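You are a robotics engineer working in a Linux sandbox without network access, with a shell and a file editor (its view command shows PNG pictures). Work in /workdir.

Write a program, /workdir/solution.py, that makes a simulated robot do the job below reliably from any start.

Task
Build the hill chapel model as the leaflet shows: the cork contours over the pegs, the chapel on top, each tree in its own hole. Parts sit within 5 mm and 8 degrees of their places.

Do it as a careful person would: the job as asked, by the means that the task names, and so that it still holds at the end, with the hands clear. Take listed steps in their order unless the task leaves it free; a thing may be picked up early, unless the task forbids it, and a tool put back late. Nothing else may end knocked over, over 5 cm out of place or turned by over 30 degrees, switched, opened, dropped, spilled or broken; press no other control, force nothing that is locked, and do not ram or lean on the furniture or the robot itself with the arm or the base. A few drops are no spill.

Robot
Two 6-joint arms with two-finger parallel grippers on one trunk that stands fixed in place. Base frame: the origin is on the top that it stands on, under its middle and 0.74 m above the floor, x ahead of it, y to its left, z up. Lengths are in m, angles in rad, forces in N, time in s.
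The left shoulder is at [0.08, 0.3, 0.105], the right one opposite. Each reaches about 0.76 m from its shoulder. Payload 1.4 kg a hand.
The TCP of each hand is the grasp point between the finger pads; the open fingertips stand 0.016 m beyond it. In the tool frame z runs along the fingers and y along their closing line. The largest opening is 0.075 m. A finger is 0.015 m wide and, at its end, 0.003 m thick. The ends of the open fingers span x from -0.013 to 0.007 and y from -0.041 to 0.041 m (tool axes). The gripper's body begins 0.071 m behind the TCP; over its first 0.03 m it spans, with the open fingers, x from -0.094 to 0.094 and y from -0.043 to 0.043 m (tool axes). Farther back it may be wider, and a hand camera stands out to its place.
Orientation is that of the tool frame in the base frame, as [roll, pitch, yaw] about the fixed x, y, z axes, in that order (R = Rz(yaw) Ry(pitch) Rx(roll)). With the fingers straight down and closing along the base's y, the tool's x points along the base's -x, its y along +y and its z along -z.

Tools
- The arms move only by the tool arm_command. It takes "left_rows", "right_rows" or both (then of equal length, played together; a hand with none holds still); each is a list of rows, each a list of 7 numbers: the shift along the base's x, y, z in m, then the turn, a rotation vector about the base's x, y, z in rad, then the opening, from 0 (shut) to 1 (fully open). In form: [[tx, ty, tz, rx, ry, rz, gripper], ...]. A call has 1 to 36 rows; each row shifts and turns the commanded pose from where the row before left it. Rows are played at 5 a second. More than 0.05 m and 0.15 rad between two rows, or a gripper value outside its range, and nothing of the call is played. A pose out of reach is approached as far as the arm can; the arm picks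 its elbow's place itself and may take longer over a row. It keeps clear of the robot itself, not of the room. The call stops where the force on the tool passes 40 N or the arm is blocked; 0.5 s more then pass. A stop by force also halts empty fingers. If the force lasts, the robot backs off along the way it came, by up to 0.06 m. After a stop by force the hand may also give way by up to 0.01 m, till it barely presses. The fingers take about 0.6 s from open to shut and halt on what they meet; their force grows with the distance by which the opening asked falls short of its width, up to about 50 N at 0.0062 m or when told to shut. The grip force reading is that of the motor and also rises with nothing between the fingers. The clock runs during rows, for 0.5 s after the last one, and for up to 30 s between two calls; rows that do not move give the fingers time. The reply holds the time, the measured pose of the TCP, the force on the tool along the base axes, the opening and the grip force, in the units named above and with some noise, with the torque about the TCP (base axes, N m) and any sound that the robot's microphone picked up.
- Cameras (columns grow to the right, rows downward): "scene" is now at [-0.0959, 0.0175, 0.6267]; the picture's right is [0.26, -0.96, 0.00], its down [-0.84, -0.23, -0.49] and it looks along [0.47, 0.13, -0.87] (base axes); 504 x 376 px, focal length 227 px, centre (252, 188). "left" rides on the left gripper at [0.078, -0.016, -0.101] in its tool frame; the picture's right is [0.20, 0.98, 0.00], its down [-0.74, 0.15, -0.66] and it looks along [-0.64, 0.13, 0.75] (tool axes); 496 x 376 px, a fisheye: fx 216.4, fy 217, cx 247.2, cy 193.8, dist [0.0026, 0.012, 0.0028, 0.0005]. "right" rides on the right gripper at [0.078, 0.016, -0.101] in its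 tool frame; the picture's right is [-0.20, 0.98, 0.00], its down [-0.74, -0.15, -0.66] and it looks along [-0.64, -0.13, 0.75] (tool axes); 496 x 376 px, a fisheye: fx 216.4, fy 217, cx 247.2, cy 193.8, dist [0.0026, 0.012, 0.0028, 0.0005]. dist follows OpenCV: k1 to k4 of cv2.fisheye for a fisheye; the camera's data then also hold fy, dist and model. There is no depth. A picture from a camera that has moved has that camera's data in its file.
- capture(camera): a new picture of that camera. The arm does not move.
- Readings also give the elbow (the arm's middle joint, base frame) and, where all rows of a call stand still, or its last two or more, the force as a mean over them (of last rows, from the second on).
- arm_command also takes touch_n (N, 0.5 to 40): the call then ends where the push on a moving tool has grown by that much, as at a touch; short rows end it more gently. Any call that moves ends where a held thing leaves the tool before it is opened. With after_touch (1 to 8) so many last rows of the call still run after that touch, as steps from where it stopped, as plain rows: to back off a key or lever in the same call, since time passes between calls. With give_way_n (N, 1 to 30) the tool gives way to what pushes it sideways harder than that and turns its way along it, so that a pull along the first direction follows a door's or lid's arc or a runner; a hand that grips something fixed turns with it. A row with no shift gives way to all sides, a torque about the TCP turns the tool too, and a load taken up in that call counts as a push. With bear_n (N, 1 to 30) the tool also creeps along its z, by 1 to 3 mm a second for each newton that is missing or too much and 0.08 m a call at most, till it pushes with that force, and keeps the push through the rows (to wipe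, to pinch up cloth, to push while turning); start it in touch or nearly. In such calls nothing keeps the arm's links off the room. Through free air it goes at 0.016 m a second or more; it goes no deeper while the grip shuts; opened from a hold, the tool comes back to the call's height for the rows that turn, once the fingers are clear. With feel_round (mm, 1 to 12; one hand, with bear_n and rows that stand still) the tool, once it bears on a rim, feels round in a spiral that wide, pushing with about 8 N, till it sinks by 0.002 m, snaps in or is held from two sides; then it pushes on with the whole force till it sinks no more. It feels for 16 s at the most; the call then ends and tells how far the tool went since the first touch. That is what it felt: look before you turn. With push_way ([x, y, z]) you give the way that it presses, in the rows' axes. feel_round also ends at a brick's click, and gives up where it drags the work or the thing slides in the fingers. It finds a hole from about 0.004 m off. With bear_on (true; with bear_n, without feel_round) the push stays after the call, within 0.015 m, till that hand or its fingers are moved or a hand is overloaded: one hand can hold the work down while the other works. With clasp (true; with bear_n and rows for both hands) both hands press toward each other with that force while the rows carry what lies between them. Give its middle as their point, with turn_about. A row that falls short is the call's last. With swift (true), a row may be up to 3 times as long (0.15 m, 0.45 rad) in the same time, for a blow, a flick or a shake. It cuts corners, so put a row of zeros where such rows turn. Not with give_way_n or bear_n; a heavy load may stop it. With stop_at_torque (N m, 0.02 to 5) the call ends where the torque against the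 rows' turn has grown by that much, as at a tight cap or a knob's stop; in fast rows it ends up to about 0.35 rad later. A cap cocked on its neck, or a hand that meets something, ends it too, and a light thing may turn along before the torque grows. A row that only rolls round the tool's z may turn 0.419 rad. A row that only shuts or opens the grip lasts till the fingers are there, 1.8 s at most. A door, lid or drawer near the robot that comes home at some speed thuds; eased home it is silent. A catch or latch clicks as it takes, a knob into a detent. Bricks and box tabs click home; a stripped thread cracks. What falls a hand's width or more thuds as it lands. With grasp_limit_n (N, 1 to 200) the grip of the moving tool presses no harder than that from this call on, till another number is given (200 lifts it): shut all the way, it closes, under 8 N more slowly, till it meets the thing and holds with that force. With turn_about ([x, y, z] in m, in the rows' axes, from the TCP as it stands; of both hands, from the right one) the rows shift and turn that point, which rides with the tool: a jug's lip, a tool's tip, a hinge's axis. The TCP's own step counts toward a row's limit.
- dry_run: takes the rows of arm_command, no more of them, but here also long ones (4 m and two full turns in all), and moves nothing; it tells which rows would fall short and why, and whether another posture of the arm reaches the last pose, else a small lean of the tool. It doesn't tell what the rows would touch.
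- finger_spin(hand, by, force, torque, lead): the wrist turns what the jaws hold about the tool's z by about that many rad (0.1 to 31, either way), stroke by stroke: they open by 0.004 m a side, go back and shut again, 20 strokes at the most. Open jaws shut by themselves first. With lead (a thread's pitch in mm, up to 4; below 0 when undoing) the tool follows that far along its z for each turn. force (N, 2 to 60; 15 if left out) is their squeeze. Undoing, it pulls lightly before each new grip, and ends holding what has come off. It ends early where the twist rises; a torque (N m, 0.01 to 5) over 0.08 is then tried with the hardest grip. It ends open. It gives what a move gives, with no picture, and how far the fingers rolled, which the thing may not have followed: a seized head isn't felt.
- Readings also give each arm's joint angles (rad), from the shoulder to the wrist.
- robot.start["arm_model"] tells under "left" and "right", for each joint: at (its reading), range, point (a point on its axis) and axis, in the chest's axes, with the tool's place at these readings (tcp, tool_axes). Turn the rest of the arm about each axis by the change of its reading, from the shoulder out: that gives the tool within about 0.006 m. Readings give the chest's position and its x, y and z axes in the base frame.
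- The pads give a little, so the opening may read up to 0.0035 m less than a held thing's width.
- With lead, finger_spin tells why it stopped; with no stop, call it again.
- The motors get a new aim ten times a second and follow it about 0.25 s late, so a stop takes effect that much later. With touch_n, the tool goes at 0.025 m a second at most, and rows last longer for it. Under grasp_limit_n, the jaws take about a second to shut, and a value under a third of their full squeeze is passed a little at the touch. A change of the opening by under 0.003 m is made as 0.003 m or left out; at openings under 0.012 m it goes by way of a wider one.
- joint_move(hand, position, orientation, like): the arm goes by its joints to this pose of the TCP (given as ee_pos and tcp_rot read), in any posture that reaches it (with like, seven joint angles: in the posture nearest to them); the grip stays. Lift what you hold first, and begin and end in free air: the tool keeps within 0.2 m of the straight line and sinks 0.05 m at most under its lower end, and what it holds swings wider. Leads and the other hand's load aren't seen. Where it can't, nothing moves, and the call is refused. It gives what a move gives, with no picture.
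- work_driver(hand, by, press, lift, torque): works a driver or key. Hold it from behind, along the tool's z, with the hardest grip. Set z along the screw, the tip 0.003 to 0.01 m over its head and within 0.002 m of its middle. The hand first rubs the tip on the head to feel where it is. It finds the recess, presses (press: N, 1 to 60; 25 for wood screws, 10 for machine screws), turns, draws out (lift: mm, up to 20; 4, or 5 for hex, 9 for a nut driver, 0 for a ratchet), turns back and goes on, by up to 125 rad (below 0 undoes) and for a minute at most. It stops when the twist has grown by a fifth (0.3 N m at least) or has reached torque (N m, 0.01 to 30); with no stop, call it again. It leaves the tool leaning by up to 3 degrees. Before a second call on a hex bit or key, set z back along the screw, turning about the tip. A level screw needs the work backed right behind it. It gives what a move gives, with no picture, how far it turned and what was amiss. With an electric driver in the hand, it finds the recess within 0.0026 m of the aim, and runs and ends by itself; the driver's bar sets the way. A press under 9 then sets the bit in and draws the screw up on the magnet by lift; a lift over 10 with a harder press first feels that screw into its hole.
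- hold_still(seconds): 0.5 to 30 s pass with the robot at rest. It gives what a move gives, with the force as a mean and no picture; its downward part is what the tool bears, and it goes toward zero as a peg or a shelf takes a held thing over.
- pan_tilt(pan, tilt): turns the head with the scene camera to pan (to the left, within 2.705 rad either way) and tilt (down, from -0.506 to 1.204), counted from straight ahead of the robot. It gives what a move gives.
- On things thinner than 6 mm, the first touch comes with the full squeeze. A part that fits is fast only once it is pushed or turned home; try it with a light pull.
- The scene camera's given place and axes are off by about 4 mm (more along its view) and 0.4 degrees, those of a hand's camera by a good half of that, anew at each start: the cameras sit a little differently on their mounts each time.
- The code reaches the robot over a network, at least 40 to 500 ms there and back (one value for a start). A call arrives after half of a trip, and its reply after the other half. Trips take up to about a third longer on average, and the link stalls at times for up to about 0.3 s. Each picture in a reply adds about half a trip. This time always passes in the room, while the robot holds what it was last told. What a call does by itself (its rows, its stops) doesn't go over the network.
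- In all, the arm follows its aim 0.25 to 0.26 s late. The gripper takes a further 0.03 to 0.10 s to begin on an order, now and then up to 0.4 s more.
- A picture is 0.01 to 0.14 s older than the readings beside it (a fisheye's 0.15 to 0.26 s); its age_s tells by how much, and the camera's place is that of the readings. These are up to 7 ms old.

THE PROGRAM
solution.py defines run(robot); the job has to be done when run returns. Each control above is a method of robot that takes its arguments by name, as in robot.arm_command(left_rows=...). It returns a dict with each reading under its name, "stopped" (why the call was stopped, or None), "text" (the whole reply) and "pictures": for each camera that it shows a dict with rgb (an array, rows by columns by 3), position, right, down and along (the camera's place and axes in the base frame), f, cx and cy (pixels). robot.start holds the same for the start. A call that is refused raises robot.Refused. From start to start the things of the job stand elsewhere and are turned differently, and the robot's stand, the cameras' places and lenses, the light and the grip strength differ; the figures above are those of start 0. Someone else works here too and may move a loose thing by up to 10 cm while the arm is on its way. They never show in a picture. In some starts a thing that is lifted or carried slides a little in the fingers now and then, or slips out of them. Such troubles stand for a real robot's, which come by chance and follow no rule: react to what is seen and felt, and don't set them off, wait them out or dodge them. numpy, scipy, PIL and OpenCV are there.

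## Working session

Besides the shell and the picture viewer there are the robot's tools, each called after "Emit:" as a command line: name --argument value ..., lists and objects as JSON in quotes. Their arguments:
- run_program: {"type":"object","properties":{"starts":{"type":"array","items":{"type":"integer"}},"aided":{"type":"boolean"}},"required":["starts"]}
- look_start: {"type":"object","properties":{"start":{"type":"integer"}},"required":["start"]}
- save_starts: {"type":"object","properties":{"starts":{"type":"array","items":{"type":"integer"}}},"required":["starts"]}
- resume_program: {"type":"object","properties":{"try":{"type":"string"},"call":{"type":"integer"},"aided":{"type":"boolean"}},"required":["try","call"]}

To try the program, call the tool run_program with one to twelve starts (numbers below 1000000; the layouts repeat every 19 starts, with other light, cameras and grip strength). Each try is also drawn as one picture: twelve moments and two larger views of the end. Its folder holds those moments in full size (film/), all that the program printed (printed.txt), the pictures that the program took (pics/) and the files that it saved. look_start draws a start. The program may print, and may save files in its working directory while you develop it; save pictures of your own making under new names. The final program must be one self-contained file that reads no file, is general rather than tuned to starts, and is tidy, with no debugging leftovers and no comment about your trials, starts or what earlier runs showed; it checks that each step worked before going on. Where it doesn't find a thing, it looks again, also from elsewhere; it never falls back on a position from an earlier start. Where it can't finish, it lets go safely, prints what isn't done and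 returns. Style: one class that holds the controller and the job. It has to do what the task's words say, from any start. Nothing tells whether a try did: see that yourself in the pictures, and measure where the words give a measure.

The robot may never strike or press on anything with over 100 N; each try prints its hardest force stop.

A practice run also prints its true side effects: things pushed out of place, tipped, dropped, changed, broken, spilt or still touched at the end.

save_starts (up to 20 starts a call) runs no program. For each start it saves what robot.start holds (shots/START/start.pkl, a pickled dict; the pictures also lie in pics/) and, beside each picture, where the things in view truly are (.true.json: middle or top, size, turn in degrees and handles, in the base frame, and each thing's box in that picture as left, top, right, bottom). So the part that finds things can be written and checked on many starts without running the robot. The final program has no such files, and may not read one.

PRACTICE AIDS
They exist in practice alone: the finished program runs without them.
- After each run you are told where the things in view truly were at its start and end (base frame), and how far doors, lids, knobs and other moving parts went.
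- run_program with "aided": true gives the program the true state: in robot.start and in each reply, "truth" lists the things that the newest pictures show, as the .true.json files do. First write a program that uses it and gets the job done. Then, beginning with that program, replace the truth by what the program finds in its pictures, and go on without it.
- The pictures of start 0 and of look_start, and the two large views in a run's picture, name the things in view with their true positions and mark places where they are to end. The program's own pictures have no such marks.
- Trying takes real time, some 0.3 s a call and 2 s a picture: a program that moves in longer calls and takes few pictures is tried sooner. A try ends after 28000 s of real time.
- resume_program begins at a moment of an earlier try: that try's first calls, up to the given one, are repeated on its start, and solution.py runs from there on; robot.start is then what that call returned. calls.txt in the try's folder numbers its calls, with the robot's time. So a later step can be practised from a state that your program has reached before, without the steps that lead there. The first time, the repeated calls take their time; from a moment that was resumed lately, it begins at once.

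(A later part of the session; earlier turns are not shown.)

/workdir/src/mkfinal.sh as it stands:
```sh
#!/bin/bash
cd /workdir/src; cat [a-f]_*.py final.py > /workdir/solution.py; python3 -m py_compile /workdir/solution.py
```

```bash
cd /workdir/src; ./mkfinal.sh; cat e_move.py e_plan.py; grep -n "truth\|open(\|pickle\|print(" /workdir/solution.py; awk 'length>125' /workdir/solution.py | wc -l
```

```text
    # ------------------------------------------------------------------------------------- moving

    def readings_for(self, arm, T):
        """The joint readings at which the tool is truly at T."""
        return joint_angles(inverse(self.where(arm.parent)) @ T) - self.joint_errors(arm, self.state)

    def tool_at(self, arm, q):
        return self.where(arm.parent) @ links(q + self.joint_errors(arm, self.state))[..., -1, :, :]

    def hover(self, arm, tool, lift, retreat=RETREAT):
        """The readings for a tool pose that is lifted and drawn back, but kept within easy reach."""
        return bent(self.readings_for(arm, backed_off(tool, lift, retreat)), EASY_ELBOW)

    def drive(self, arm, waypoints, pace=0.012, grip=None, free=True):
        """Go through joint readings, aiming ahead of each joint by its friction, which is learnt
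        in free air. True unless the move was stopped."""
        commands, before, senses = [arm.command], arm.q, np.zeros(6)
        for q in waypoints:
            moving = abs(q - before) > 0.0005
            lead = arm.bias + np.sign(q - before) * moving * arm.friction * friction_lags(q)
            commands += [before + lead] * int(abs(q - before).max() > 0.1) + [q + lead]
            senses, before = np.where(moving, np.sign(q - before), senses), q
        aims = [arm.command]
        for a, b in zip(commands, commands[1:]):
            fine = links(np.linspace(a, b, 9))[:, -1]
            steps = np.array([between(A, B) for A, B in zip(fine, fine[1:])])
            count = 8 * max(norm(steps[:, :3], axis=1).max() / pace, norm(steps[:, 3:], axis=1).max() / 0.13)
            aims += list(np.linspace(a, b, int(count) + 2)[1:])
        aims = np.array(aims + aims[-1:] * (3 if free else 1))
        poses = links(aims)[:, -1]
        arm.grip = arm.grip if grip is None else float(np.clip(grip, 0, FULL_OPENING))
        rows = [[*between(A, B).tolist(), arm.grip / FULL_OPENING] for A, B in zip(poses, poses[1:])]
        for first in range(0, len(rows), 36):
            reply = self.robot.arm_command(**{arm.name + "_rows": rows[first:first + 36]})
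            self.read(reply)
            if "measured" in (reply["stopped"] or ""):
                arm.command = arm.q
                return False
            if "out of reach" in reply["text"]:
                arm.command = arm.q + commands[-1] - before
                return False
            if reply["stopped"]:
                # Other stops leave the aim on the path, as far along as the tool got.
                path = np.linspace(aims[:-1], aims[1:], 20).reshape(-1, 6)
                apart = (links(path)[:, -1] - links(arm.q)[-1]) * (0.1, 0.1, 0.1, 1)
                arm.command = path[norm(apart, axis=(1, 2)).argmin()]
                return False
        arm.command, lags = commands[-1], friction_lags(arm.q)
        surprise = free * abs(senses) * np.clip(arm.command - arm.q - arm.bias - senses * arm.friction * lags, -0.008, 0.008)
        arm.bias += 0.35 * surprise
        arm.friction = np.clip(arm.friction + 0.1 * senses * surprise / lags, 0.6, 1.6)
        return True

    def glide(self, arm, poses, pace=0.016, **options):
        """Move the tool in straight lines through true poses."""
        path = [self.where(arm)]
        for T in poses:
            start, step = path[-1], between(path[-1], T)
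            path += [nudged(start, share * step) for share in np.linspace(0, 1, int(norm(step[:3]) / 0.015) + 2)[1:]]
        return self.drive(arm, bent(self.readings_for(arm, np.array(path[1:]))), pace, **options)

    def settle(self, arm, T, point, weights, tolerance, tries=3, **options):
        """Bring the tool to pose T, as judged at a point in its frame. Each joint that moves stops a
        little at random, so only those move that gain more than that. Gives the error that remains."""
        for attempt in range(tries + 1):
            frames = self.where(arm.parent) @ links(arm.q + self.joint_errors(arm, self.state))
            here = frames[-1] @ shift(*point)
            error = weights * between(here, T @ shift(*point))
            effects = weights[:, None] * (lever(np.eye(3), -here[:3, 3]) @ joint_twists(frames))
            effects = effects * np.array(list(product((0, 1), repeat=6)))[:, None]
            steps = np.linalg.solve(effects.swapaxes(1, 2) @ effects + 2e-5 * np.eye(6), (error @ effects)[..., None])
            risks = ((effects @ steps)[..., 0] - error) ** 2 + ((SCATTER * effects) ** 2).sum(2)
            step = steps[risks.sum(1).argmin(), :, 0]
            if norm(error) < tolerance or attempt == tries or not step.any():
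                break
            if not self.drive(arm, [bent(arm.q + step)], **options):
                return np.inf
        return norm(error)

    def shove(self, arm, T, point, force):
        """Aim the tool at pose T and bear straight down at a point in its frame, then ease off."""
        frames = links(arm.q)
        rise = (lever(np.eye(3), -apply(frames[-1], point[None])[0]) @ joint_twists(frames))[2]
        aim = bent(self.readings_for(arm, T) - force * rise / STIFFNESS)
        if self.drive(arm, [aim], 0.008, free=False):
            self.drive(arm, [arm.q], 0.04, free=False)

    def clearance(self, arm, q, opening, solids, load=None, enough=0.02):
        """How far the arm at readings q stays from things, the table and the robot; bulky parts count
        as nearer. load: a shape and its pose in the tool's frame."""
        moving = self.arm_solids(arm, q, opening)
        pairs = list(zip(moving, self.care * np.array([0, 0, 0.004, 0.008, 0.008, 0.008])))
        if load:
            pairs.append((Record(shape=load[0], T=moving[2].T @ load[1]), 0))
        fixed = solids + self.robot_solids(without=arm, parked=True)
        gaps = np.full(len(q), enough)
        for number, (solid, spare) in enumerate(pairs):
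            gaps = np.minimum(gaps, apply(solid.T, solid.shape.corners)[..., 2].min(-1) - spare)
            for other in fixed + (moving[-2:] if number not in (3, 4, 5) else []):
                spare_too = spare + (0.008 * self.care if other.shape.slack is None else 2 * other.shape.slack)
                gaps = np.minimum(gaps, gap(solid.shape, solid.T, other.shape, other.T, enough + spare_too) - spare_too)
        return gaps

    def obstacles(self, *but):
        return self.solids(thing for thing in self.things.values()
                           if thing.T is not None and thing.parent not in self.arms and thing not in but)

    def load_of(self, arm):
        return arm.held and (arm.held.shape, self.relative(arm.held, arm))

    def raised(self, q, height, tuck):
        """Readings that lift the tool to a height, drawn in by tuck or as far as the arm's length asks."""
        T = links(q)[-1]
        inward = min(tuck, max(0, norm(T[:2, 3]) - 0.22)) + np.linspace(0, 0.3, 31)
        options = joint_angles(shift(-inward * np.cos(q[0]), -inward * np.sin(q[0]), max(0, height - T[2, 3])) @ T)
        return bent(options[np.argmax(options[:, 2] > EASY_ELBOW)])

    def route(self, arm, goal, opening):
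        """Waypoints to the readings goal that pass well over everything, or None."""
        things, load = self.obstacles(), self.load_of(arm)
        top = max([PEG_TOP] + [apply(solid.T, solid.shape.corners)[:, 2].max()
                               for solid in things if solid.shape.radius < 0.2])
        best = (0.0, None)
        for extra, tuck in product((0.06, 0.12, 0.2), (0, 0.07, 0.15)):
            path = [arm.q, *[self.raised(q, top + extra, tuck) for q in (arm.q, goal)], goal]
            if abs(goal - arm.q).max() < 0.35 and (extra, tuck) == (0.06, 0):
                path = [arm.q, goal]
            q = np.vstack([np.linspace(a, b, int(abs(b - a).max() / 0.04) + 2) for a, b in zip(path, path[1:])])
            gaps = self.clearance(arm, q, opening, things, load)
            tools = links(q)[:, -1, :3, 3]
            wanted = np.min([gaps[end] - 0.002 + 0.15 * norm(tools - tools[end], axis=1) for end in (0, -1)], 0)
            margin = (gaps - np.minimum(wanted, 0.018)).min()
            if margin >= 0:
                return path[1:]
            if gaps.min() > best[0]:
                best = (gaps.min(), path[1:])
        return best[1]

    def travel(self, arm, goal, grip=None):
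        """Go to the readings goal through free air, with the other arm parked; true on arrival."""
        if goal is not arm.parked and not all(self.park(other) for other in self.arms if other is not arm):
            return False
        path = self.route(arm, goal, max(arm.opening, grip or 0))
        return path is not None and self.drive(arm, path, 0.04, grip)

    def is_parked(self, arm):
        return abs(arm.q - arm.parked).max() < 0.08

    def park(self, arm):
        return self.is_parked(arm) or self.travel(arm, arm.parked)

    def view(self, arm, target, turn=0.0):
        """Take a picture of a place from well above, with the hand turned so far from facing it."""
        facing = np.arctan2(*(target - self.where(arm.parent)[:3, 3])[1::-1])
        choices = product(np.radians(range(0, 61, 10)), np.radians(range(-90, 91, 15)), (0.17, 0.22, 0.28, 0.35))
        tilt, heading, away = np.array(list(choices)).T
        tools = shift(*target) @ spin(Z, facing + heading) @ spin(Y, -tilt) @ FINGERS_DOWN @ shift(z=-away)
        q = self.readings_for(arm, tools)
        costs = abs(heading - turn) + 2 * abs(tilt - 0.4) + 6 * away
        order = [i for i in np.argsort(costs) if leeway(q[i]) > 0.05 and tools[i, 2, 3] > 0.16][:60]
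        if not order:
            return None
        clear = self.clearance(arm, q[order], FULL_OPENING, self.obstacles(), self.load_of(arm), 0.04) > 0.035
        for i in np.array(order)[clear][:3]:
            if self.travel(arm, q[i], None if arm.held else FULL_OPENING):
                return self.look(arm.camera)
        return None

    # ----------------------------------------------------------------------------------- planning

    def strain(self, arm, tools, care=1.0):
        """Readings for tool poses, and what it costs the arm to hold them (infinite beyond its reach)."""
        q = self.readings_for(arm, tools)
        slack = leeway(q)
        costs = 0.04 / np.maximum(slack, 0.01) + 0.1 * (q[..., [1, 4, 5]] ** 2).sum(-1) + np.maximum(1.1 - q[..., 2], 0)
        within = (slack > 0.02 * care * self.care) & (q[..., 2] > LOWEST[2] + 0.1 * np.sqrt(care * self.care))
        return q, np.where(within & (tools[..., 2, 2] < -0.3), costs, np.inf)

    def ways(self, arm, kind, grasps, T, mouth, others, putting, care=1.0):
        """What it costs with each grasp to take a part from pose T or to put it there (infinite if
        the arm can't), and how the part is best turned, by the pads too, or let go above T, for that."""
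        body, variants, extras = SHAPES[kind], np.eye(4)[None], np.zeros(1)
        if kind in TREES or (kind in FOLDS and putting):
            variants = likenesses(kind)
            extras = 3.0 * (kind not in TREES) * (np.arange(len(variants)) > 0)
        elif putting and mouth > 0.025:
            drops = np.arange(0, mouth - 0.02, 0.008)
            variants, extras = shift(z=drops), 12 * drops
        if kind in FOLDS and not putting and not mouth:
            pivot = pose(position=apply(T @ grasps.T, 0.008 * Z[None]).mean(0)[0])
            skews = inverse(T) @ pivot @ spin(Z, SKEWS) @ inverse(pivot) @ T
            variants, extras = (skews[:, None] @ variants).reshape(-1, 4, 4), np.repeat(6 * abs(SKEWS), len(variants))
        variant, number = np.indices((len(variants), len(grasps.T))).reshape(2, -1)
        poses = T @ variants[variant]
        tools, lift = poses @ grasps.T[number], rise(mouth) - putting * variants[variant, 2, 3]
        steps = [backed_off(tools, share * lift, 0) for share in (0, 0.5, 1)]
        steps += [self.tool_at(arm, self.hover(arm, tools, lift, share * RETREAT)) for share in (0.5, 1)]
        q, strains = self.strain(arm, np.array(steps), care)
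        costs = grasps.cost[number] + extras[variant] + strains.max(0)
        costs += sum(1.5 * np.exp(-(norm(q[0] - fumble, axis=1) / 0.3) ** 2) for fumble in arm.fumbles)
        alive, least = np.flatnonzero(np.isfinite(costs)), np.full(len(costs), 0.008)
        opening = grasps.width[number] + grasps.play[number] * (RELEASE if putting else 2)
        for step in (0, 2, 4, 1, 3):
            if not len(alive):
                break
            load = (body, inverse(grasps.T[number[alive]])) if step > 2 else None
            hand = self.arm_solids(arm, q[step, alive], opening[alive])[:3]
            own = [gap(part.shape, part.T, body, poses[alive] if putting else T, 0.008) for part in hand]
            gaps = np.min([self.clearance(arm, q[step, alive], opening[alive], others, load, 0.008), *own], 0)
            least[alive] = np.minimum(least[alive], gaps)
            alive = alive[gaps > 0.0025 * care * self.care - 0.0017]
        if len(alive) and not putting:
            alive = alive[self.clearance(arm, q[0, alive], grasps.width[number[alive]], others, None, 0.001) > 0]
        sights = (backed_off(tools, lift, 0) @ arm.camera.T)[alive, :3, 3] - T[:3, 3] - 0.015 * Z
        hidden = cast(others, T[:3, 3] + 0.015 * Z, unit(sights))[0] < norm(sights, axis=1)
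        table = np.full(len(costs), np.inf)
        table[alive] = costs[alive] + 0.002 / (least[alive] + 0.002) + 1.5 * hidden * (kind not in OUTLINES)
        table = table.reshape(len(variants), -1)
        return table.min(0), variants[table.argmin(0)]

    def options(self, kind, T, mouth, others, putting):
        """The costs of the ways to take or put a part, by arm and grasp."""
        return np.array([self.ways(arm, kind, GRASPS[kind], T, mouth, others, putting)[0] for arm in self.arms])

    def goal_of(self, target):
        return self.where(target.base) @ target.T

    def seat_of(self, thing):
        return next(seat for stage in self.stages for seat in stage if seat.kind == thing.kind and not seat.part)

    def due_before(self, seat):
        """The parts that will be added to the model before a seat's turn comes."""
        earlier = takewhile(lambda stage: seat not in stage, self.stages)
        return [Record(shape=SHAPES[other.kind], T=self.goal_of(other))
                for stage in earlier for other in stage if not other.part]

    def loose_parts(self):
        return [thing for thing in self.sure_things() if thing.kind in GRASPS and thing.parent is None]

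    def depth_of(self, thing):
        """How far a part has to be lifted to be clear of pegs and out of holes."""
        if thing.parent is self.rack:
            return self.slots[thing.name].mouth
        heights = apply(self.where(thing), thing.shape.corners)[:, 2]
        if thing.kind in OUTLINES:
            return max(PEG_TOP - heights.min(), 0) if heights.max() > 1.6 * LAYER else 0
        offsets = [(self.relative(thing, self.board)[:3, 3] - seat.T[:3, 3], seat.mouth)
                   for stage in self.stages for seat in stage if seat.kind == thing.kind]
        return max([0] + [mouth - offset[2] for offset, mouth in offsets if norm(offset[:2]) < 0.004])

    def takes(self, thing):
        return self.options(thing.kind, self.where(thing), self.depth_of(thing), self.obstacles(thing), False)

    def choose(self, seats):
        """Which of a step's open seats to fill next, and with which part, so that the others stay easy."""
        kinds = {seat.kind for seat in seats}
        parts = [thing for thing in self.things.values() if thing.kind in kinds and not self.is_mounted(thing)]
        pairings = [order for order in permutations(parts, len(seats))
                    if all(a.kind == b.kind for a, b in zip(order, seats))]
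        if len(seats) == 1 or any(part.T is None for part in parts):
            return pairings[0][0], seats[0]
        takes, costs, standing = {part.name: self.takes(part) for part in parts}, {}, self.obstacles(*parts)
        for seat in seats:
            filled = [Record(shape=SHAPES[other.kind], T=self.goal_of(other)) for other in seats if other is not seat]
            now, last = [self.options(seat.kind, self.goal_of(seat), seat.mouth, standing + more, True)
                         for more in ([], filled)]
            for part in parts:
                if part.kind == seat.kind:
                    take, relay = takes[part.name], 4 if part.kind not in TREES else 30
                    first, later = [min((take + put).min(), take.min() + put.min() + relay, 40) for put in (now, last)]
                    costs[part.name, seat.name] = (first, min(later, first + 10))
        return min(((sum(costs[part.name, seat.name][seat is not seats[first]] for part, seat in zip(order, seats)),
                     order[first], seats[first]) for order in pairings for first in range(len(seats))),
                   key=lambda choice: choice[0])[1:]

    def room_at(self, thing, poses, others):
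        """How far a part at these poses would be from other things."""
        room = np.full(len(poses), 0.03)
        for other in others + self.robot_solids(parked=True):
            free = np.flatnonzero(room > 0)
            room[free] = np.minimum(room[free], gap(thing.shape, poses[free], other.shape, other.T, 0.03))
        return room

    def resting_places(self, thing, others):
        """Poses for a part on the bare table, and how much room each leaves. A toppled part may stay lying."""
        rests = rests_of(thing.kind)
        rests = rests[:1] if self.is_upright(thing) else rests[thing.kind in TREES:]
        turns = spin(Z, np.arctan2(*self.where(self.board)[1::-1, 0]) + np.radians(np.arange(0, 360, 30)))
        poses = (shift(*GRID[::6, ::6][self.bare[::6, ::6]].T)[:, None, None] @ turns[:, None] @ rests).reshape(-1, 4, 4)
        poses = poses[grown(self.bare, -0.02)[cells_at(apply(poses, thing.shape.corners[::3]))].all(1)]
        room = self.room_at(thing, poses, others)
        return poses[room > 0.012], room[room > 0.012]

    def is_upright(self, thing):
        return thing.parent is self.rack or self.where(thing)[2, 2] > 0.8

    def ease(self, poses, grasps, costs, count):
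        """A quick guess of the least cost of a part's poses, given costs by arm and grasp."""
        found = np.full(len(poses), np.inf)
        for arm, row in zip(self.arms, costs):
            some = cheapest(row, count)
            strains = self.strain(arm, poses[:, None] @ grasps.T[some], 4)[1]
            found = np.minimum(found, (strains + row[some]).min(1, initial=np.inf))
        return found

    def relay(self, thing, seat, grasps, takes, others, waiting=()):
        """Where to set a part down, away from the moves that wait for it, so that it can be taken anew
        and put on its seat: the cost of it all, that pose, and the cost by arm and grasp of getting it there."""
        later = others + self.due_before(seat)
        puts = self.options(thing.kind, self.goal_of(seat), seat.mouth, later, True)
        poses, room = self.resting_places(thing, later)
        count = 24 if self.is_upright(thing) else 120
        guesses = self.ease(poses, grasps, takes, count) + self.ease(poses, GRASPS[thing.kind], puts, count) + 0.02 / room
        guesses += 2 * norm(poses[:, :3, 3] - self.where(thing)[:3, 3], axis=1)
        for move in waiting:
            for T in [self.where(move.thing)] + ([self.where(move.thing) @ move.tow.end] if move.tow else []):
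                guesses[norm((poses - T)[:, :3, 3], axis=1) < 0.26] = np.inf
        best = (np.inf, None, takes + np.inf)
        for attempt in range(30):
            if not np.isfinite(guesses).any() or (attempt > 3 and best[1] is not None):
                break
            T = poses[guesses.argmin()]
            guesses[(norm(poses[:, :3, 3] - T[:3, 3], axis=1) < 0.04) & (poses[:, :3, 0] @ T[:3, 0] > 0.8)] = np.inf
            there = takes + [self.ways(arm, thing.kind, grasps, T, 0, others, True)[0] for arm in self.arms]
            onward = puts + self.options(thing.kind, T, 0, later, False) if np.isfinite(there).any() else there
            if there.min() + onward.min() < best[0]:
                best = (there.min() + onward.min(), T, there)
        return best

    def plan_carry(self, thing, seat, others, waiting):
        """A move that takes a part to its seat, or to a spot on the table on its way; or None."""
        takes, grasps = self.options(thing.kind, self.where(thing), self.depth_of(thing), others, False), GRASPS[thing.kind]
        puts = self.options(thing.kind, self.goal_of(seat), seat.mouth, others, True)
        costs, target = takes + puts + (np.inf if waiting else 0), seat
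        if costs.min() > takes.min() + puts.min() + (2.5 if thing.kind not in TREES else 30):
            cost, T, there = self.relay(thing, seat, grasps, takes, others, waiting)
            if cost < costs.min() + 1:
                costs, target = there, place(None, T)
        if np.isinf(costs.min()):
            return None
        number, grasp = np.unravel_index(costs.argmin(), costs.shape)
        return Record(thing=thing, seat=seat, arm=self.arms[number], grasp=pick_out(grasps, [grasp]), target=target,
                      hardship=takes[number, grasp], tow=None)

    def tow_line(self, arm, thing, starts, step, others):
        """The cost and the first and last hook of the best clear way to drag a contour by a step."""
        T = self.where(thing)
        ends = self.ways(arm, thing.kind, HOOKS, shift(*step) @ T, 0, others, False)[0]
        turns = 3 - np.einsum("aij,bij->ab", HOOKS.T[:, :3, :3], HOOKS.T[:, :3, :3])
        costs = starts[:, None] + ends + np.where(turns < 0.25, 3 * turns, np.inf)
        for first, last in zip(*np.unravel_index(cheapest(costs, 12), costs.shape)):
            line = between(T @ HOOKS.T[first], shift(*step) @ T @ HOOKS.T[last])
            tools = np.array([nudged(T @ HOOKS.T[first], share * line) for share in np.linspace(0, 1, 8)])
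            q, strains = self.strain(arm, tools)
            if np.isfinite(strains).all() and self.clearance(arm, q, 0, others, None, 0.002).min() > 0:
                return costs[first, last], first, last
        return np.inf, None, None

    def plan_tow(self, thing, seat, others):
        """A move that drags a contour by its window to where it is easy to pinch; or None."""
        if thing.kind not in WINDOWED or self.depth_of(thing):
            return None
        T, grasps = self.where(thing), GRASPS[thing.kind]
        starts = [self.ways(arm, thing.kind, HOOKS, T, 0, others, False)[0] for arm in self.arms]
        steps, poses = towed(thing.shape, T)
        room = np.minimum.accumulate(self.room_at(thing, poses.reshape(-1, 4, 4), others).reshape(poses.shape[:2]), 1)
        on_table = self.table[cells_at(apply(poses, thing.shape.corners))].all(-1)
        safe = on_table & (room > min(0.008, self.room_at(thing, T[None], others)[0]))
        if np.isinf(starts).all() or not safe.any():
            return None
        steps, poses, extras = steps[safe], poses[safe], 4 * norm(steps[safe], axis=1) + 0.02 / np.maximum(room[safe], 0.001)
        puts = self.options(thing.kind, self.goal_of(seat), seat.mouth, others, True)
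        puts = np.minimum(puts, puts.min() + grasps.cost + 4)

        def onward(T):
            return (puts + self.options(thing.kind, T, 0, others, False)).min()

        def remoteness(poses):
            return np.min([abs(norm((poses - self.where(arm.parent))[..., :2, 3], axis=-1) - 0.4) for arm in self.arms], 0)

        # Failing a place to pinch it, one that is nearer to the middle of an arm's range will do for now.
        makeshifts = np.where(remoteness(poses) < remoteness(T) - 0.01, 12 + 40 * remoteness(poses), np.inf)
        guesses, best = extras + np.minimum(self.ease(poses, grasps, puts, len(grasps.T)), makeshifts), (np.inf, None)
        for index in takewhile(lambda index: guesses[index] + 2 * np.min(starts) < best[0], cheapest(guesses, 120)):
            step, cost = steps[index], onward(poses[index])
            if np.isfinite(cost):
                short = shift(*-0.008 * unit(step)) @ poses[index]
                cost = np.mean([min(onward(short @ spin(Z, turn)), cost + 12) for turn in (-0.1, 0.1)])
            cost = min(cost, makeshifts[index])
            for arm, row in zip(self.arms, starts):
                if cost + extras[index] + 2 * row.min() < best[0]:
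                    more, first, last = self.tow_line(arm, thing, row, step, others)
                    if cost + extras[index] + more < best[0]:
                        tow = Record(tool=inverse(T) @ shift(*step) @ T @ HOOKS.T[last], end=inverse(T) @ poses[index])
                        best = (cost + extras[index] + more,
                                Record(thing=thing, arm=arm, grasp=pick_out(HOOKS, [first]), tow=tow, hardship=cost - 5))
        return best[1]

    def plan(self, thing, seat, waiting=()):
        """The next move that gets a part toward its seat, or out of the way of the moves that wait
        for it; if other parts hinder that, the move of one of them. None if there is no such move."""
        near = [other for other in self.loose_parts()
                if other is not thing and all(move.thing is not other for move in waiting)]
        near.sort(key=lambda other: norm((self.where(other) - self.where(thing))[:3, 3]))
        best = (np.inf, None)
        for hindering in (some for count in range(4 if len(waiting) < 2 else 1) for some in combinations(near[:3], count)):
            others = self.obstacles(thing, *hindering)
            for planner, arguments in ((self.plan_carry, (others, waiting)), (self.plan_tow, (others,))):
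                move = planner(thing, seat, *arguments) if best[0] > 4 + len(hindering) else None
                if move and move.hardship + len(hindering) < best[0]:
                    first = self.plan(hindering[0], self.seat_of(hindering[0]), [*waiting, move]) if hindering else move
                    hardship = max(first.hardship, move.hardship) + len(hindering) if first else np.inf
                    if hardship < best[0]:
                        best = (hardship, first)
        return best[1]

    def foresee(self):
        """A move that gets a chapel part out from where the hill would shut it in; or None."""
        fixed = self.obstacles(*self.loose_parts())
        for part in self.loose_parts():
            if part.kind in ("nave", "tower", "spire"):
                hill = self.due_before(self.seat_of(part))
                if hill and np.isinf(self.options(part.kind, self.where(part), 0, fixed + hill, False)).all():
                    return self.plan(part, self.seat_of(part), [Record(thing=self.board, tow=None)])
        return None

    def next_move(self, thing, seat):
        """The move to make now, or None. Margins are narrowed if the usual ones allow no move, or only
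        to drag a contour that is within reach already."""
        self.care = 1.0
        usual = self.foresee() or self.plan(thing, seat)
        if not usual or (usual.tow and self.takes(usual.thing).min() < 4):
            self.care = 0.3
            narrow = self.foresee() or self.plan(thing, seat)
            if narrow and not (usual and narrow.tow):
                return narrow
            self.care = 1.0
        return usual
1945:            print("The work was broken off:", repr(error))
1950:        print("Not done: " + ", ".join(missing) if missing else "The model is built.")
0
```

Emit:
run_program --starts '[155,156,157,158,159,160,161,162,163,164,185,191]' --aided false

```text
start 155: the program ran to its end; ended at 817 s after 554 calls; force stops 0; side effects: none; picture: runs/028_start155/film.png
truly, at the start (base frame, m): hill model baseboard middle [0.413, 0.263, 0.046], turned 51.0 degrees; largest cork contour middle [0.613, 0.492, 0.005], turned 40.0 degrees; large cork contour middle [0.147, 0.134, 0.005], turned 77.0 degrees; medium cork contour middle [0.234, -0.048, 0.005], turned 48.0 degrees; small cork contour middle [0.666, 0.265, 0.005], turned 35.0 degrees; smallest cork contour middle [0.33, -0.121, 0.005], turned 45.0 degrees; model chapel nave middle [0.449, 0.021, 0.022], turned 36.0 degrees; model chapel tower middle [0.503, 0.065, 0.033], turned 37.0 degrees; model chapel spire middle [0.587, 0.143, 0.025], turned 55.0 degrees; model spruce middle [0.418, 0.086, 0.036], turned 45.0 degrees; model spruce middle [0.484, 0.152, 0.036], turned 45.0 degrees; model spruce middle [0.518, 0.185, 0.036], turned 45.0 degrees; model birch middle [0.451, 0.119, 0.029], turned 45.0 degrees; model birch middle [0.551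, 0.219, 0.029], turned 45.0 degrees; hill chapel leaflet middle [0.384, 0.622, 0.133], turned 34.0 degrees
truly, at the end (base frame, m): hill model baseboard middle [0.413, 0.263, 0.046], turned 51.0 degrees; largest cork contour middle [0.419, 0.264, 0.035], turned 51.0 degrees; large cork contour middle [0.407, 0.261, 0.045], turned 51.0 degrees; medium cork contour middle [0.397, 0.257, 0.055], turned 51.0 degrees; small cork contour middle [0.389, 0.255, 0.065], turned 51.0 degrees; smallest cork contour middle [0.384, 0.254, 0.075], turned 51.0 degrees; model chapel nave middle [0.392, 0.264, 0.102], turned 51.0 degrees; model chapel tower middle [0.362, 0.227, 0.113], turned 51.0 degrees; model chapel spire middle [0.362, 0.227, 0.163], turned 50.0 degrees; model spruce middle [0.437, 0.339, 0.072], turned 81.0 degrees; model spruce middle [0.482, 0.337, 0.062], turned 76.0 degrees; model spruce middle [0.471, 0.281, 0.072], turned 21.0 degrees; model birch middle [0.412, 0.191, 0.065], turned 36.0 degrees; model birch middle [0.473, 0.229, 0.055], turned 66.0 degrees; hill chapel leaflet middle [0.384, 0.622, 0.133], turned 34.0 degrees
The model is built.

start 156: the program ran to its end; ended at 623 s after 382 calls; force stops 0; side effects: none; picture: runs/028_start156/film.png
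truly, at the start (base frame, m): hill model baseboard middle [0.395, 0.273, 0.046], turned 57.0 degrees; largest cork contour middle [0.576, 0.527, 0.005], turned 31.0 degrees; large cork contour middle [0.182, 0.118, 0.005], turned 40.0 degrees; medium cork contour middle [0.257, -0.02, 0.005], turned 39.0 degrees; small cork contour middle [0.72, 0.343, 0.005], turned 52.0 degrees; smallest cork contour middle [0.339, -0.113, 0.005], turned 43.0 degrees; model chapel nave middle [0.469, 0.041, 0.022], turned 20.0 degrees; model chapel tower middle [0.554, 0.135, 0.033], turned 42.0 degrees; model chapel spire middle [0.65, 0.173, 0.025], turned 45.0 degrees; model spruce middle [0.418, 0.086, 0.036], turned 45.0 degrees; model spruce middle [0.484, 0.152, 0.036], turned 45.0 degrees; model spruce middle [0.518, 0.185, 0.036], turned 45.0 degrees; model birch middle [0.451, 0.119, 0.029], turned 45.0 degrees; model birch middle [0.551, 0.219, 0.029], turned 45.0 degrees; hill chapel leaflet middle [0.351, 0.636, 0.133], turned 39.0 degrees
truly, at the end (base frame, m): hill model baseboard middle [0.395, 0.273, 0.046], turned 57.0 degrees; largest cork contour middle [0.4, 0.275, 0.035], turned 57.0 degrees; large cork contour middle [0.389, 0.271, 0.045], turned 57.0 degrees; medium cork contour middle [0.379, 0.266, 0.055], turned 57.0 degrees; small cork contour middle [0.371, 0.263, 0.065], turned 57.0 degrees; smallest cork contour middle [0.366, 0.262, 0.075], turned 57.0 degrees; model chapel nave middle [0.373, 0.273, 0.102], turned 57.0 degrees; model chapel tower middle [0.347, 0.232, 0.113], turned 56.0 degrees; model chapel spire middle [0.347, 0.233, 0.163], turned 56.0 degrees; model spruce middle [0.409, 0.352, 0.072], turned 162.0 degrees; model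 spruce middle [0.449, 0.298, 0.072], turned 40.0 degrees; model spruce middle [0.455, 0.355, 0.062], turned 102.0 degrees; model birch middle [0.401, 0.203, 0.065], turned 43.0 degrees; model birch middle [0.457, 0.246, 0.055], turned 102.0 degrees; hill chapel leaflet middle [0.351, 0.636, 0.133], turned 39.0 degrees
The model is built.

start 157: the program ran to its end; ended at 913 s after 463 calls; force stops 0; side effects: none; picture: runs/028_start157/film.png
truly, at the start (base frame, m): hill model baseboard middle [0.405, 0.243, 0.046], turned 43.0 degrees; largest cork contour middle [0.581, 0.496, 0.005], turned 38.0 degrees; large cork contour middle [0.133, 0.119, 0.005], turned 43.0 degrees; medium cork contour middle [0.25, 0.005, 0.005], turned 51.0 degrees; small cork contour middle [0.714, 0.374, 0.005], turned 71.0 degrees; smallest cork contour middle [0.336, -0.096, 0.005], turned 58.0 degrees; model chapel nave middle [0.441, -0.015, 0.022], turned 54.0 degrees; model chapel tower middle [0.646, 0.201, 0.033], turned 38.0 degrees; model chapel spire middle [0.542, 0.145, 0.025], turned 81.0 degrees; model spruce middle [0.418, 0.086, 0.036], turned 45.0 degrees; model spruce middle [0.484, 0.152, 0.036], turned 45.0 degrees; model spruce middle [0.518, 0.185, 0.036], turned 45.0 degrees; model birch middle [0.451, 0.119, 0.029], turned 45.0 degrees; model birch middle [0.551, 0.219, 0.029], turned 45.0 degrees; hill chapel leaflet middle [0.353, 0.589, 0.133], turned 43.0 degrees
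truly, at the end (base frame, m): hill model baseboard middle [0.405, 0.243, 0.046], turned 43.0 degrees; largest cork contour middle [0.41, 0.244, 0.035], turned 44.0 degrees; large cork contour middle [0.398, 0.242, 0.045], turned 44.0 degrees; medium cork contour middle [0.388, 0.24, 0.055], turned 43.0 degrees; small cork contour middle [0.38, 0.239, 0.065], turned 43.0 degrees; smallest cork contour middle [0.374, 0.238, 0.075], turned 43.0 degrees; model chapel nave middle [0.383, 0.248, 0.102], turned 43.0 degrees; model chapel tower middle [0.348, 0.215, 0.113], turned 43.0 degrees; model chapel spire middle [0.349, 0.215, 0.163], turned 44.0 degrees; model spruce middle [0.485, 0.308, 0.062], turned 77.0 degrees; model spruce middle [0.438, 0.317, 0.072], turned 119.0 degrees; model spruce middle [0.463, 0.255, 0.072], turned -3.0 degrees; model birch middle [0.394, 0.173, 0.065], turned 28.0 degrees; model birch middle [0.459, 0.202, 0.055], turned 44.0 degrees; hill chapel leaflet middle [0.353, 0.589, 0.133], turned 43.0 degrees
The model is built.

start 158: the program ran to its end; ended at 586 s after 356 calls; force stops 0; side effects: none; picture: runs/028_start158/film.png
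truly, at the start (base frame, m): hill model baseboard middle [0.373, 0.251, 0.046], turned 48.0 degrees; largest cork contour middle [0.606, 0.522, 0.005], turned 69.0 degrees; large cork contour middle [0.134, 0.128, 0.005], turned 34.0 degrees; medium cork contour middle [0.252, -0.009, 0.005], turned 49.0 degrees; small cork contour middle [0.704, 0.318, 0.005], turned 57.0 degrees; smallest cork contour middle [0.32, -0.131, 0.005], turned 43.0 degrees; model chapel nave middle [0.509, 0.05, 0.022], turned 28.0 degrees; model chapel tower middle [0.545, 0.118, 0.033], turned 26.0 degrees; model chapel spire middle [0.615, 0.229, 0.025], turned 39.0 degrees; model spruce middle [0.418, 0.086, 0.036], turned 45.0 degrees; model spruce middle [0.484, 0.152, 0.036], turned 45.0 degrees; model spruce middle [0.518, 0.185, 0.036], turned 45.0 degrees; model birch middle [0.451, 0.119, 0.029], turned 45.0 degrees; model birch middle [0.551, 0.219, 0.029], turned 45.0 degrees; hill chapel leaflet middle [0.234, 0.587, 0.133], turned 31.0 degrees
truly, at the end (base frame, m): hill model baseboard middle [0.373, 0.251, 0.046], turned 48.0 degrees; largest cork contour middle [0.379, 0.251, 0.035], turned 48.0 degrees; large cork contour middle [0.367, 0.249, 0.045], turned 48.0 degrees; medium cork contour middle [0.357, 0.246, 0.055], turned 48.0 degrees; small cork contour middle [0.349, 0.244, 0.065], turned 48.0 degrees; smallest cork contour middle [0.343, 0.244, 0.075], turned 48.0 degrees; model chapel nave middle [0.352, 0.254, 0.102], turned 48.0 degrees; model chapel tower middle [0.32, 0.218, 0.113], turned 48.0 degrees; model chapel spire middle [0.32, 0.218, 0.163], turned 48.0 degrees; model spruce middle [0.401, 0.327, 0.072], turned 79.0 degrees; model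 spruce middle [0.446, 0.321, 0.062], turned 63.0 degrees; model spruce middle [0.432, 0.267, 0.072], turned 32.0 degrees; model birch middle [0.368, 0.18, 0.065], turned 34.0 degrees; model birch middle [0.429, 0.213, 0.055], turned 93.0 degrees; hill chapel leaflet middle [0.234, 0.587, 0.133], turned 31.0 degrees
The model is built.

start 159: the program ran to its end; ended at 559 s after 305 calls; force stops 0; side effects: none; picture: runs/028_start159/film.png
truly, at the start (base frame, m): hill model baseboard middle [0.405, 0.256, 0.046], turned 43.0 degrees; largest cork contour middle [0.601, 0.522, 0.005], turned 34.0 degrees; large cork contour middle [0.182, 0.104, 0.005], turned 50.0 degrees; medium cork contour middle [0.262, -0.022, 0.005], turned 41.0 degrees; small cork contour middle [0.674, 0.309, 0.005], turned 73.0 degrees; smallest cork contour middle [0.377, -0.07, 0.005], turned 39.0 degrees; model chapel nave middle [0.472, 0.03, 0.022], turned 27.0 degrees; model chapel tower middle [0.562, 0.135, 0.033], turned 61.0 degrees; model chapel spire middle [0.619, 0.15, 0.025], turned 26.0 degrees; model spruce middle [0.418, 0.086, 0.036], turned 45.0 degrees; model spruce middle [0.484, 0.152, 0.036], turned 45.0 degrees; model spruce middle [0.518, 0.185, 0.036], turned 45.0 degrees; model birch middle [0.451, 0.119, 0.029], turned 45.0 degrees; model birch middle [0.551, 0.219, 0.029], turned 45.0 degrees; hill chapel leaflet middle [0.344, 0.65, 0.133], turned 26.0 degrees
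truly, at the end (base frame, m): hill model baseboard middle [0.405, 0.256, 0.046], turned 43.0 degrees; largest cork contour middle [0.41, 0.257, 0.035], turned 43.0 degrees; large cork contour middle [0.399, 0.256, 0.045], turned 43.0 degrees; medium cork contour middle [0.388, 0.254, 0.055], turned 43.0 degrees; small cork contour middle [0.38, 0.253, 0.065], turned 43.0 degrees; smallest cork contour middle [0.374, 0.252, 0.075], turned 43.0 degrees; model chapel nave middle [0.384, 0.261, 0.102], turned 43.0 degrees; model chapel tower middle [0.349, 0.228, 0.113], turned 43.0 degrees; model chapel spire middle [0.348, 0.228, 0.163], turned 43.0 degrees; model spruce middle [0.483, 0.321, 0.062], turned 119.0 degrees; model spruce middle [0.462, 0.268, 0.072], turned 13.0 degrees; model spruce middle [0.438, 0.33, 0.072], turned 119.0 degrees; model birch middle [0.395, 0.187, 0.065], turned 28.0 degrees; model birch middle [0.459, 0.213, 0.055], turned 58.0 degrees
The model is built.

start 160: the program ran to its end; ended at 577 s after 331 calls; force stops 0; side effects: none; picture: runs/028_start160/film.png
truly, at the start (base frame, m): hill model baseboard middle [0.395, 0.254, 0.046], turned 38.0 degrees; largest cork contour middle [0.576, 0.465, 0.005], turned 45.0 degrees; large cork contour middle [0.159, 0.128, 0.005], turned 52.0 degrees; medium cork contour middle [0.253, 0.006, 0.005], turned 48.0 degrees; small cork contour middle [0.681, 0.306, 0.005], turned 52.0 degrees; smallest cork contour middle [0.334, -0.082, 0.005], turned 39.0 degrees; model chapel nave middle [0.431, -0.015, 0.022], turned 82.0 degrees; model chapel tower middle [0.466, 0.056, 0.033], turned 71.0 degrees; model chapel spire middle [0.582, 0.12, 0.025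], turned 69.0 degrees; model spruce middle [0.418, 0.086, 0.036], turned 45.0 degrees; model spruce middle [0.484, 0.152, 0.036], turned 45.0 degrees; model spruce middle [0.518, 0.185, 0.036], turned 45.0 degrees; model birch middle [0.451, 0.119, 0.029], turned 45.0 degrees; model birch middle [0.551, 0.219, 0.029], turned 45.0 degrees; hill chapel leaflet middle [0.395, 0.643, 0.133], turned 31.0 degrees
truly, at the end (base frame, m): hill model baseboard middle [0.395, 0.254, 0.046], turned 38.0 degrees; largest cork contour middle [0.4, 0.254, 0.035], turned 38.0 degrees; large cork contour middle [0.389, 0.254, 0.045], turned 38.0 degrees; medium cork contour middle [0.378, 0.253, 0.055], turned 39.0 degrees; small cork contour middle [0.369, 0.252, 0.065], turned 38.0 degrees; smallest cork contour middle [0.363, 0.252, 0.075], turned 38.0 degrees; model chapel nave middle [0.374, 0.261, 0.102], turned 38.0 degrees; model chapel tower middle [0.337, 0.231, 0.113], turned 39.0 degrees; model chapel spire middle [0.337, 0.231, 0.163], turned 38.0 degrees; model spruce middle [0.478, 0.312, 0.062], turned 115.0 degrees; model spruce middle [0.435, 0.325, 0.072], turned 113.0 degrees; model spruce middle [0.455, 0.26, 0.072], turned 21.0 degrees; model birch middle [0.378, 0.186, 0.065], turned 22.0 degrees; model birch middle [0.445, 0.208, 0.055], turned 53.0 degrees
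The model is built.

start 161: the program ran to its end; ended at 761 s after 256 calls; force stops 0; side effects: none; picture: runs/028_start161/film.png
truly, at the start (base frame, m): hill model baseboard middle [0.403, 0.28, 0.046], turned 46.0 degrees; largest cork contour middle [0.587, 0.528, 0.005], turned 36.0 degrees; large cork contour middle [0.151, 0.145, 0.005], turned 29.0 degrees; medium cork contour middle [0.272, 0.025, 0.005], turned 40.0 degrees; small cork contour middle [0.703, 0.294, 0.005], turned 48.0 degrees; smallest cork contour middle [0.325, -0.104, 0.005], turned 64.0 degrees; model chapel nave middle [0.501, 0.051, 0.022], turned 15.0 degrees; model chapel tower middle [0.572, 0.265, 0.033], turned 59.0 degrees; model chapel spire middle [0.587, 0.146, 0.025], turned 46.0 degrees; model spruce middle [0.418, 0.086, 0.036], turned 45.0 degrees; model spruce middle [0.484, 0.152, 0.036], turned 45.0 degrees; model spruce middle [0.518, 0.185, 0.036], turned 45.0 degrees; model birch middle [0.451, 0.119, 0.029], turned 45.0 degrees; model birch middle [0.551, 0.219, 0.029], turned 45.0 degrees; hill chapel leaflet middle [0.306, 0.605, 0.133], turned 44.0 degrees
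truly, at the end (base frame, m): hill model baseboard middle [0.321, 0.334, 0.046], turned 46.0 degrees; largest cork contour middle [0.327, 0.335, 0.035], turned 46.0 degrees; large cork contour middle [0.315, 0.333, 0.045], turned 46.0 degrees; medium cork contour middle [0.304, 0.331, 0.055], turned 46.0 degrees; small cork contour middle [0.296, 0.329, 0.065], turned 46.0 degrees; smallest cork contour middle [0.29, 0.328, 0.075], turned 46.0 degrees; model chapel nave middle [0.3, 0.338, 0.102], turned 46.0 degrees; model chapel tower middle [0.266, 0.303, 0.113], turned 46.0 degrees; model chapel spire middle [0.587, 0.146, 0.025], turned 46.0 degrees; model spruce middle [0.418, 0.086, 0.036], turned 45.0 degrees; model spruce middle [0.484, 0.152, 0.036], turned 45.0 degrees; model spruce middle [0.518, 0.185, 0.036], turned 45.0 degrees; model birch middle [0.451, 0.119, 0.029], turned 45.0 degrees; model birch middle [0.551, 0.219, 0.029], turned 45.0 degrees; hill chapel leaflet middle [0.306, 0.605, 0.133], turned 44.0 degrees
Not done: spire at (-0.022, 0.000), spruce at (0.139, -0.025), birch at (0.049, -0.086), spruce at (0.112, 0.013), spruce at (0.088, -0.050), birch at (-0.018, -0.061)

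start 162: the program ran to its end; ended at 672 s after 347 calls; force stops 0; side effects: none; picture: runs/028_start162/film.png
truly, at the start (base frame, m): hill model baseboard middle [0.367, 0.253, 0.046], turned 51.0 degrees; largest cork contour middle [0.556, 0.443, 0.005], turned 45.0 degrees; large cork contour middle [0.156, 0.095, 0.005], turned 34.0 degrees; medium cork contour middle [0.283, 0.008, 0.005], turned 44.0 degrees; small cork contour middle [0.688, 0.299, 0.005], turned 64.0 degrees; smallest cork contour middle [0.346, -0.077, 0.005], turned 46.0 degrees; model chapel nave middle [0.438, -0.012, 0.022], turned 43.0 degrees; model chapel tower middle [0.508, 0.075, 0.033], turned 39.0 degrees; model chapel spire middle [0.564, 0.101, 0.025], turned 37.0 degrees; model spruce middle [0.418, 0.086, 0.036], turned 45.0 degrees; model spruce middle [0.484, 0.152, 0.036], turned 45.0 degrees; model spruce middle [0.518, 0.185, 0.036], turned 45.0 degrees; model birch middle [0.451, 0.119, 0.029], turned 45.0 degrees; model birch middle [0.551, 0.219, 0.029], turned 45.0 degrees; hill chapel leaflet middle [0.368, 0.624, 0.133], turned 38.0 degrees
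truly, at the end (base frame, m): hill model baseboard middle [0.367, 0.253, 0.046], turned 51.0 degrees; largest cork contour middle [0.373, 0.254, 0.035], turned 51.0 degrees; large cork contour middle [0.361, 0.252, 0.045], turned 51.0 degrees; medium cork contour middle [0.351, 0.248, 0.055], turned 51.0 degrees; small cork contour middle [0.343, 0.246, 0.065], turned 51.0 degrees; smallest cork contour middle [0.338, 0.244, 0.075], turned 51.0 degrees; model chapel nave middle [0.346, 0.255, 0.102], turned 52.0 degrees; model chapel tower middle [0.316, 0.218, 0.113], turned 51.0 degrees; model chapel spire middle [0.315, 0.218, 0.163], turned 51.0 degrees; model spruce middle [0.424, 0.273, 0.072], turned 81.0 degrees; model spruce middle [0.39, 0.331, 0.072], turned 156.0 degrees; model spruce middle [0.437, 0.327, 0.062], turned 51.0 degrees; model birch middle [0.366, 0.183, 0.065], turned 51.0 degrees; model birch middle [0.427, 0.219, 0.055], turned 66.0 degrees; hill chapel leaflet middle [0.368, 0.624, 0.133], turned 38.0 degrees
The model is built.

start 163: the program ran to its end; ended at 632 s after 352 calls; force stops 0; side effects: none; picture: runs/028_start163/film.png
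truly, at the start (base frame, m): hill model baseboard middle [0.371, 0.241, 0.046], turned 41.0 degrees; largest cork contour middle [0.562, 0.518, 0.005], turned 39.0 degrees; large cork contour middle [0.145, 0.083, 0.005], turned 41.0 degrees; medium cork contour middle [0.228, -0.048, 0.005], turned 51.0 degrees; small cork contour middle [0.667, 0.346, 0.005], turned 66.0 degrees; smallest cork contour middle [0.387, -0.059, 0.005], turned 47.0 degrees; model chapel nave middle [0.475, 0.046, 0.022], turned 68.0 degrees; model chapel tower middle [0.594, 0.256, 0.033], turned 42.0 degrees; model chapel spire middle [0.585, 0.186, 0.025], turned 69.0 degrees; model spruce middle [0.418, 0.086, 0.036], turned 45.0 degrees; model spruce middle [0.484, 0.152, 0.036], turned 45.0 degrees; model spruce middle [0.518, 0.185, 0.036], turned 45.0 degrees; model birch middle [0.451, 0.119, 0.029], turned 45.0 degrees; model birch middle [0.551, 0.219, 0.029], turned 45.0 degrees; hill chapel leaflet middle [0.367, 0.638, 0.133], turned 42.0 degrees
truly, at the end (base frame, m): hill model baseboard middle [0.371, 0.241, 0.046], turned 41.0 degrees; largest cork contour middle [0.377, 0.242, 0.035], turned 41.0 degrees; large cork contour middle [0.365, 0.241, 0.045], turned 41.0 degrees; medium cork contour middle [0.354, 0.239, 0.055], turned 41.0 degrees; small cork contour middle [0.346, 0.238, 0.065], turned 41.0 degrees; smallest cork contour middle [0.34, 0.238, 0.075], turned 41.0 degrees; model chapel nave middle [0.35, 0.247, 0.102], turned 41.0 degrees; model chapel tower middle [0.314, 0.215, 0.113], turned 41.0 degrees; model chapel spire middle [0.314, 0.215, 0.163], turned 41.0 degrees; model spruce middle [0.407, 0.314, 0.072], turned 146.0 degrees; model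 spruce middle [0.43, 0.251, 0.072], turned 26.0 degrees; model spruce middle [0.452, 0.303, 0.062], turned 55.0 degrees; model birch middle [0.357, 0.171, 0.065], turned 27.0 degrees; model birch middle [0.424, 0.198, 0.055], turned 56.0 degrees
The model is built.

start 164: the program ran to its end; ended at 723 s after 412 calls; force stops 0; side effects: none; picture: runs/028_start164/film.png
truly, at the start (base frame, m): hill model baseboard middle [0.398, 0.274, 0.046], turned 60.0 degrees; largest cork contour middle [0.573, 0.525, 0.005], turned 44.0 degrees; large cork contour middle [0.144, 0.11, 0.005], turned 27.0 degrees; medium cork contour middle [0.27, 0.003, 0.005], turned 42.0 degrees; small cork contour middle [0.655, 0.353, 0.005], turned 13.0 degrees; smallest cork contour middle [0.31, -0.102, 0.005], turned 47.0 degrees; model chapel nave middle [0.505, 0.038, 0.022], turned 49.0 degrees; model chapel tower middle [0.542, 0.104, 0.033], turned 38.0 degrees; model chapel spire middle [0.613, 0.191, 0.025], turned 55.0 degrees; model spruce middle [0.418, 0.086, 0.036], turned 45.0 degrees; model spruce middle [0.484, 0.152, 0.036], turned 45.0 degrees; model spruce middle [0.518, 0.185, 0.036], turned 45.0 degrees; model birch middle [0.451, 0.119, 0.029], turned 45.0 degrees; model birch middle [0.551, 0.219, 0.029], turned 45.0 degrees; hill chapel leaflet middle [0.299, 0.622, 0.133], turned 23.0 degrees
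truly, at the end (base frame, m): hill model baseboard middle [0.398, 0.274, 0.046], turned 60.0 degrees; largest cork contour middle [0.403, 0.275, 0.035], turned 59.0 degrees; large cork contour middle [0.392, 0.271, 0.045], turned 59.0 degrees; medium cork contour middle [0.382, 0.266, 0.055], turned 60.0 degrees; small cork contour middle [0.375, 0.262, 0.065], turned 59.0 degrees; smallest cork contour middle [0.37, 0.26, 0.075], turned 60.0 degrees; model chapel nave middle [0.377, 0.272, 0.102], turned 60.0 degrees; model chapel tower middle [0.352, 0.231, 0.113], turned 60.0 degrees; model chapel spire middle [0.352, 0.231, 0.163], turned 60.0 degrees; model spruce middle [0.41, 0.353, 0.072], turned 14.0 degrees; model spruce middle [0.452, 0.3, 0.072], turned 44.0 degrees; model spruce middle [0.455, 0.357, 0.062], turned 60.0 degrees; model birch middle [0.407, 0.203, 0.065], turned 43.0 degrees; model birch middle [0.462, 0.248, 0.055], turned 74.0 degrees; hill chapel leaflet middle [0.299, 0.622, 0.133], turned 23.0 degrees
The model is built.

start 185: the program ran to its end; ended at 917 s after 422 calls; force stops 0; side effects: none; picture: runs/028_start185/film.png
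truly, at the start (base frame, m): hill model baseboard middle [0.461, -0.104, 0.046], turned 0.0 degrees; largest cork contour middle [0.773, -0.087, 0.005], turned 1.0 degrees; large cork contour middle [0.187, 0.006, 0.005], turned 37.0 degrees; medium cork contour middle [0.194, -0.188, 0.005], turned 0.0 degrees; small cork contour middle [0.72, -0.303, 0.005], turned 8.0 degrees; smallest cork contour middle [0.183, -0.296, 0.005], turned 12.0 degrees; model chapel nave middle [0.368, -0.303, 0.022], turned -7.0 degrees; model chapel tower middle [0.585, -0.303, 0.033], turned 4.0 degrees; model chapel spire middle [0.624, -0.178, 0.025], turned 8.0 degrees; model spruce middle [0.356, -0.235, 0.036], turned 0.0 degrees; model spruce middle [0.45, -0.235, 0.036], turned 0.0 degrees; model spruce middle [0.497, -0.235, 0.036], turned 0.0 degrees; model birch middle [0.403, -0.235, 0.029], turned 0.0 degrees; model birch middle [0.544, -0.235, 0.029], turned 0.0 degrees; hill chapel leaflet middle [0.724, 0.195, 0.133], turned -11.0 degrees
truly, at the end (base frame, m): hill model baseboard middle [0.461, -0.104, 0.046], turned 0.0 degrees; largest cork contour middle [0.465, -0.107, 0.035], turned -1.0 degrees; large cork contour middle [0.455, -0.1, 0.045], turned 0.0 degrees; medium cork contour middle [0.446, -0.094, 0.055], turned 0.0 degrees; small cork contour middle [0.44, -0.089, 0.065], turned 0.0 degrees; smallest cork contour middle [0.435, -0.086, 0.075], turned 0.0 degrees; model chapel nave middle [0.449, -0.086, 0.102], turned 0.0 degrees; model chapel tower middle [0.401, -0.086, 0.113], turned 0.0 degrees; model chapel spire middle [0.401, -0.086, 0.163], turned 90.0 degrees; model spruce middle [0.562, -0.112, 0.062], turned 15.0 degrees; model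 spruce middle [0.51, -0.136, 0.072], turned -45.0 degrees; model spruce middle [0.535, -0.074, 0.072], turned 45.0 degrees; model birch middle [0.471, -0.171, 0.055], turned 30.0 degrees; model birch middle [0.404, -0.147, 0.065], turned 75.0 degrees
The model is built.

start 191: the program ran to its end; ended at 880 s after 422 calls; force stops 0; side effects: none; picture: runs/028_start191/film.png
truly, at the start (base frame, m): hill model baseboard middle [0.474, -0.081, 0.046], turned 3.0 degrees; largest cork contour middle [0.762, -0.079, 0.005], turned -5.0 degrees; large cork contour middle [0.216, -0.03, 0.005], turned -13.0 degrees; medium cork contour middle [0.193, -0.202, 0.005], turned 1.0 degrees; small cork contour middle [0.743, -0.236, 0.005], turned 3.0 degrees; smallest cork contour middle [0.233, -0.311, 0.005], turned 2.0 degrees; model chapel nave middle [0.352, -0.302, 0.022], turned 7.0 degrees; model chapel tower middle [0.433, -0.306, 0.033], turned -5.0 degrees; model chapel spire middle [0.611, -0.229, 0.025], turned 1.0 degrees; model spruce middle [0.356, -0.235, 0.036], turned 0.0 degrees; model spruce middle [0.45, -0.235, 0.036], turned 0.0 degrees; model spruce middle [0.497, -0.235, 0.036], turned 0.0 degrees; model birch middle [0.403, -0.235, 0.029], turned 0.0 degrees; model birch middle [0.544, -0.235, 0.029], turned 0.0 degrees; hill chapel leaflet middle [0.557, 0.231, 0.133], turned -20.0 degrees; masking tape middle [-0.11, 0.31, 0.013], turned 0.0 degrees
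truly, at the end (base frame, m): hill model baseboard middle [0.474, -0.081, 0.046], turned 3.0 degrees; largest cork contour middle [0.479, -0.084, 0.035], turned 3.0 degrees; large cork contour middle [0.469, -0.077, 0.045], turned 4.0 degrees; medium cork contour middle [0.459, -0.072, 0.055], turned 3.0 degrees; small cork contour middle [0.452, -0.068, 0.065], turned 3.0 degrees; smallest cork contour middle [0.448, -0.065, 0.075], turned 3.0 degrees; model chapel nave middle [0.461, -0.063, 0.102], turned 3.0 degrees; model chapel tower middle [0.413, -0.066, 0.113], turned 4.0 degrees; model chapel spire middle [0.413, -0.066, 0.163], turned 4.0 degrees; model spruce middle [0.547, -0.046, 0.072], turned -11.0 degrees; model spruce middle [0.527, -0.11, 0.072], turned 18.0 degrees; model spruce middle [0.576, -0.083, 0.062], turned 19.0 degrees; model birch middle [0.489, -0.148, 0.055], turned 18.0 degrees; model birch middle [0.421, -0.127, 0.065], turned 78.0 degrees; hill chapel leaflet middle [0.557, 0.231, 0.133], turned -20.0 degrees
The model is built.
```

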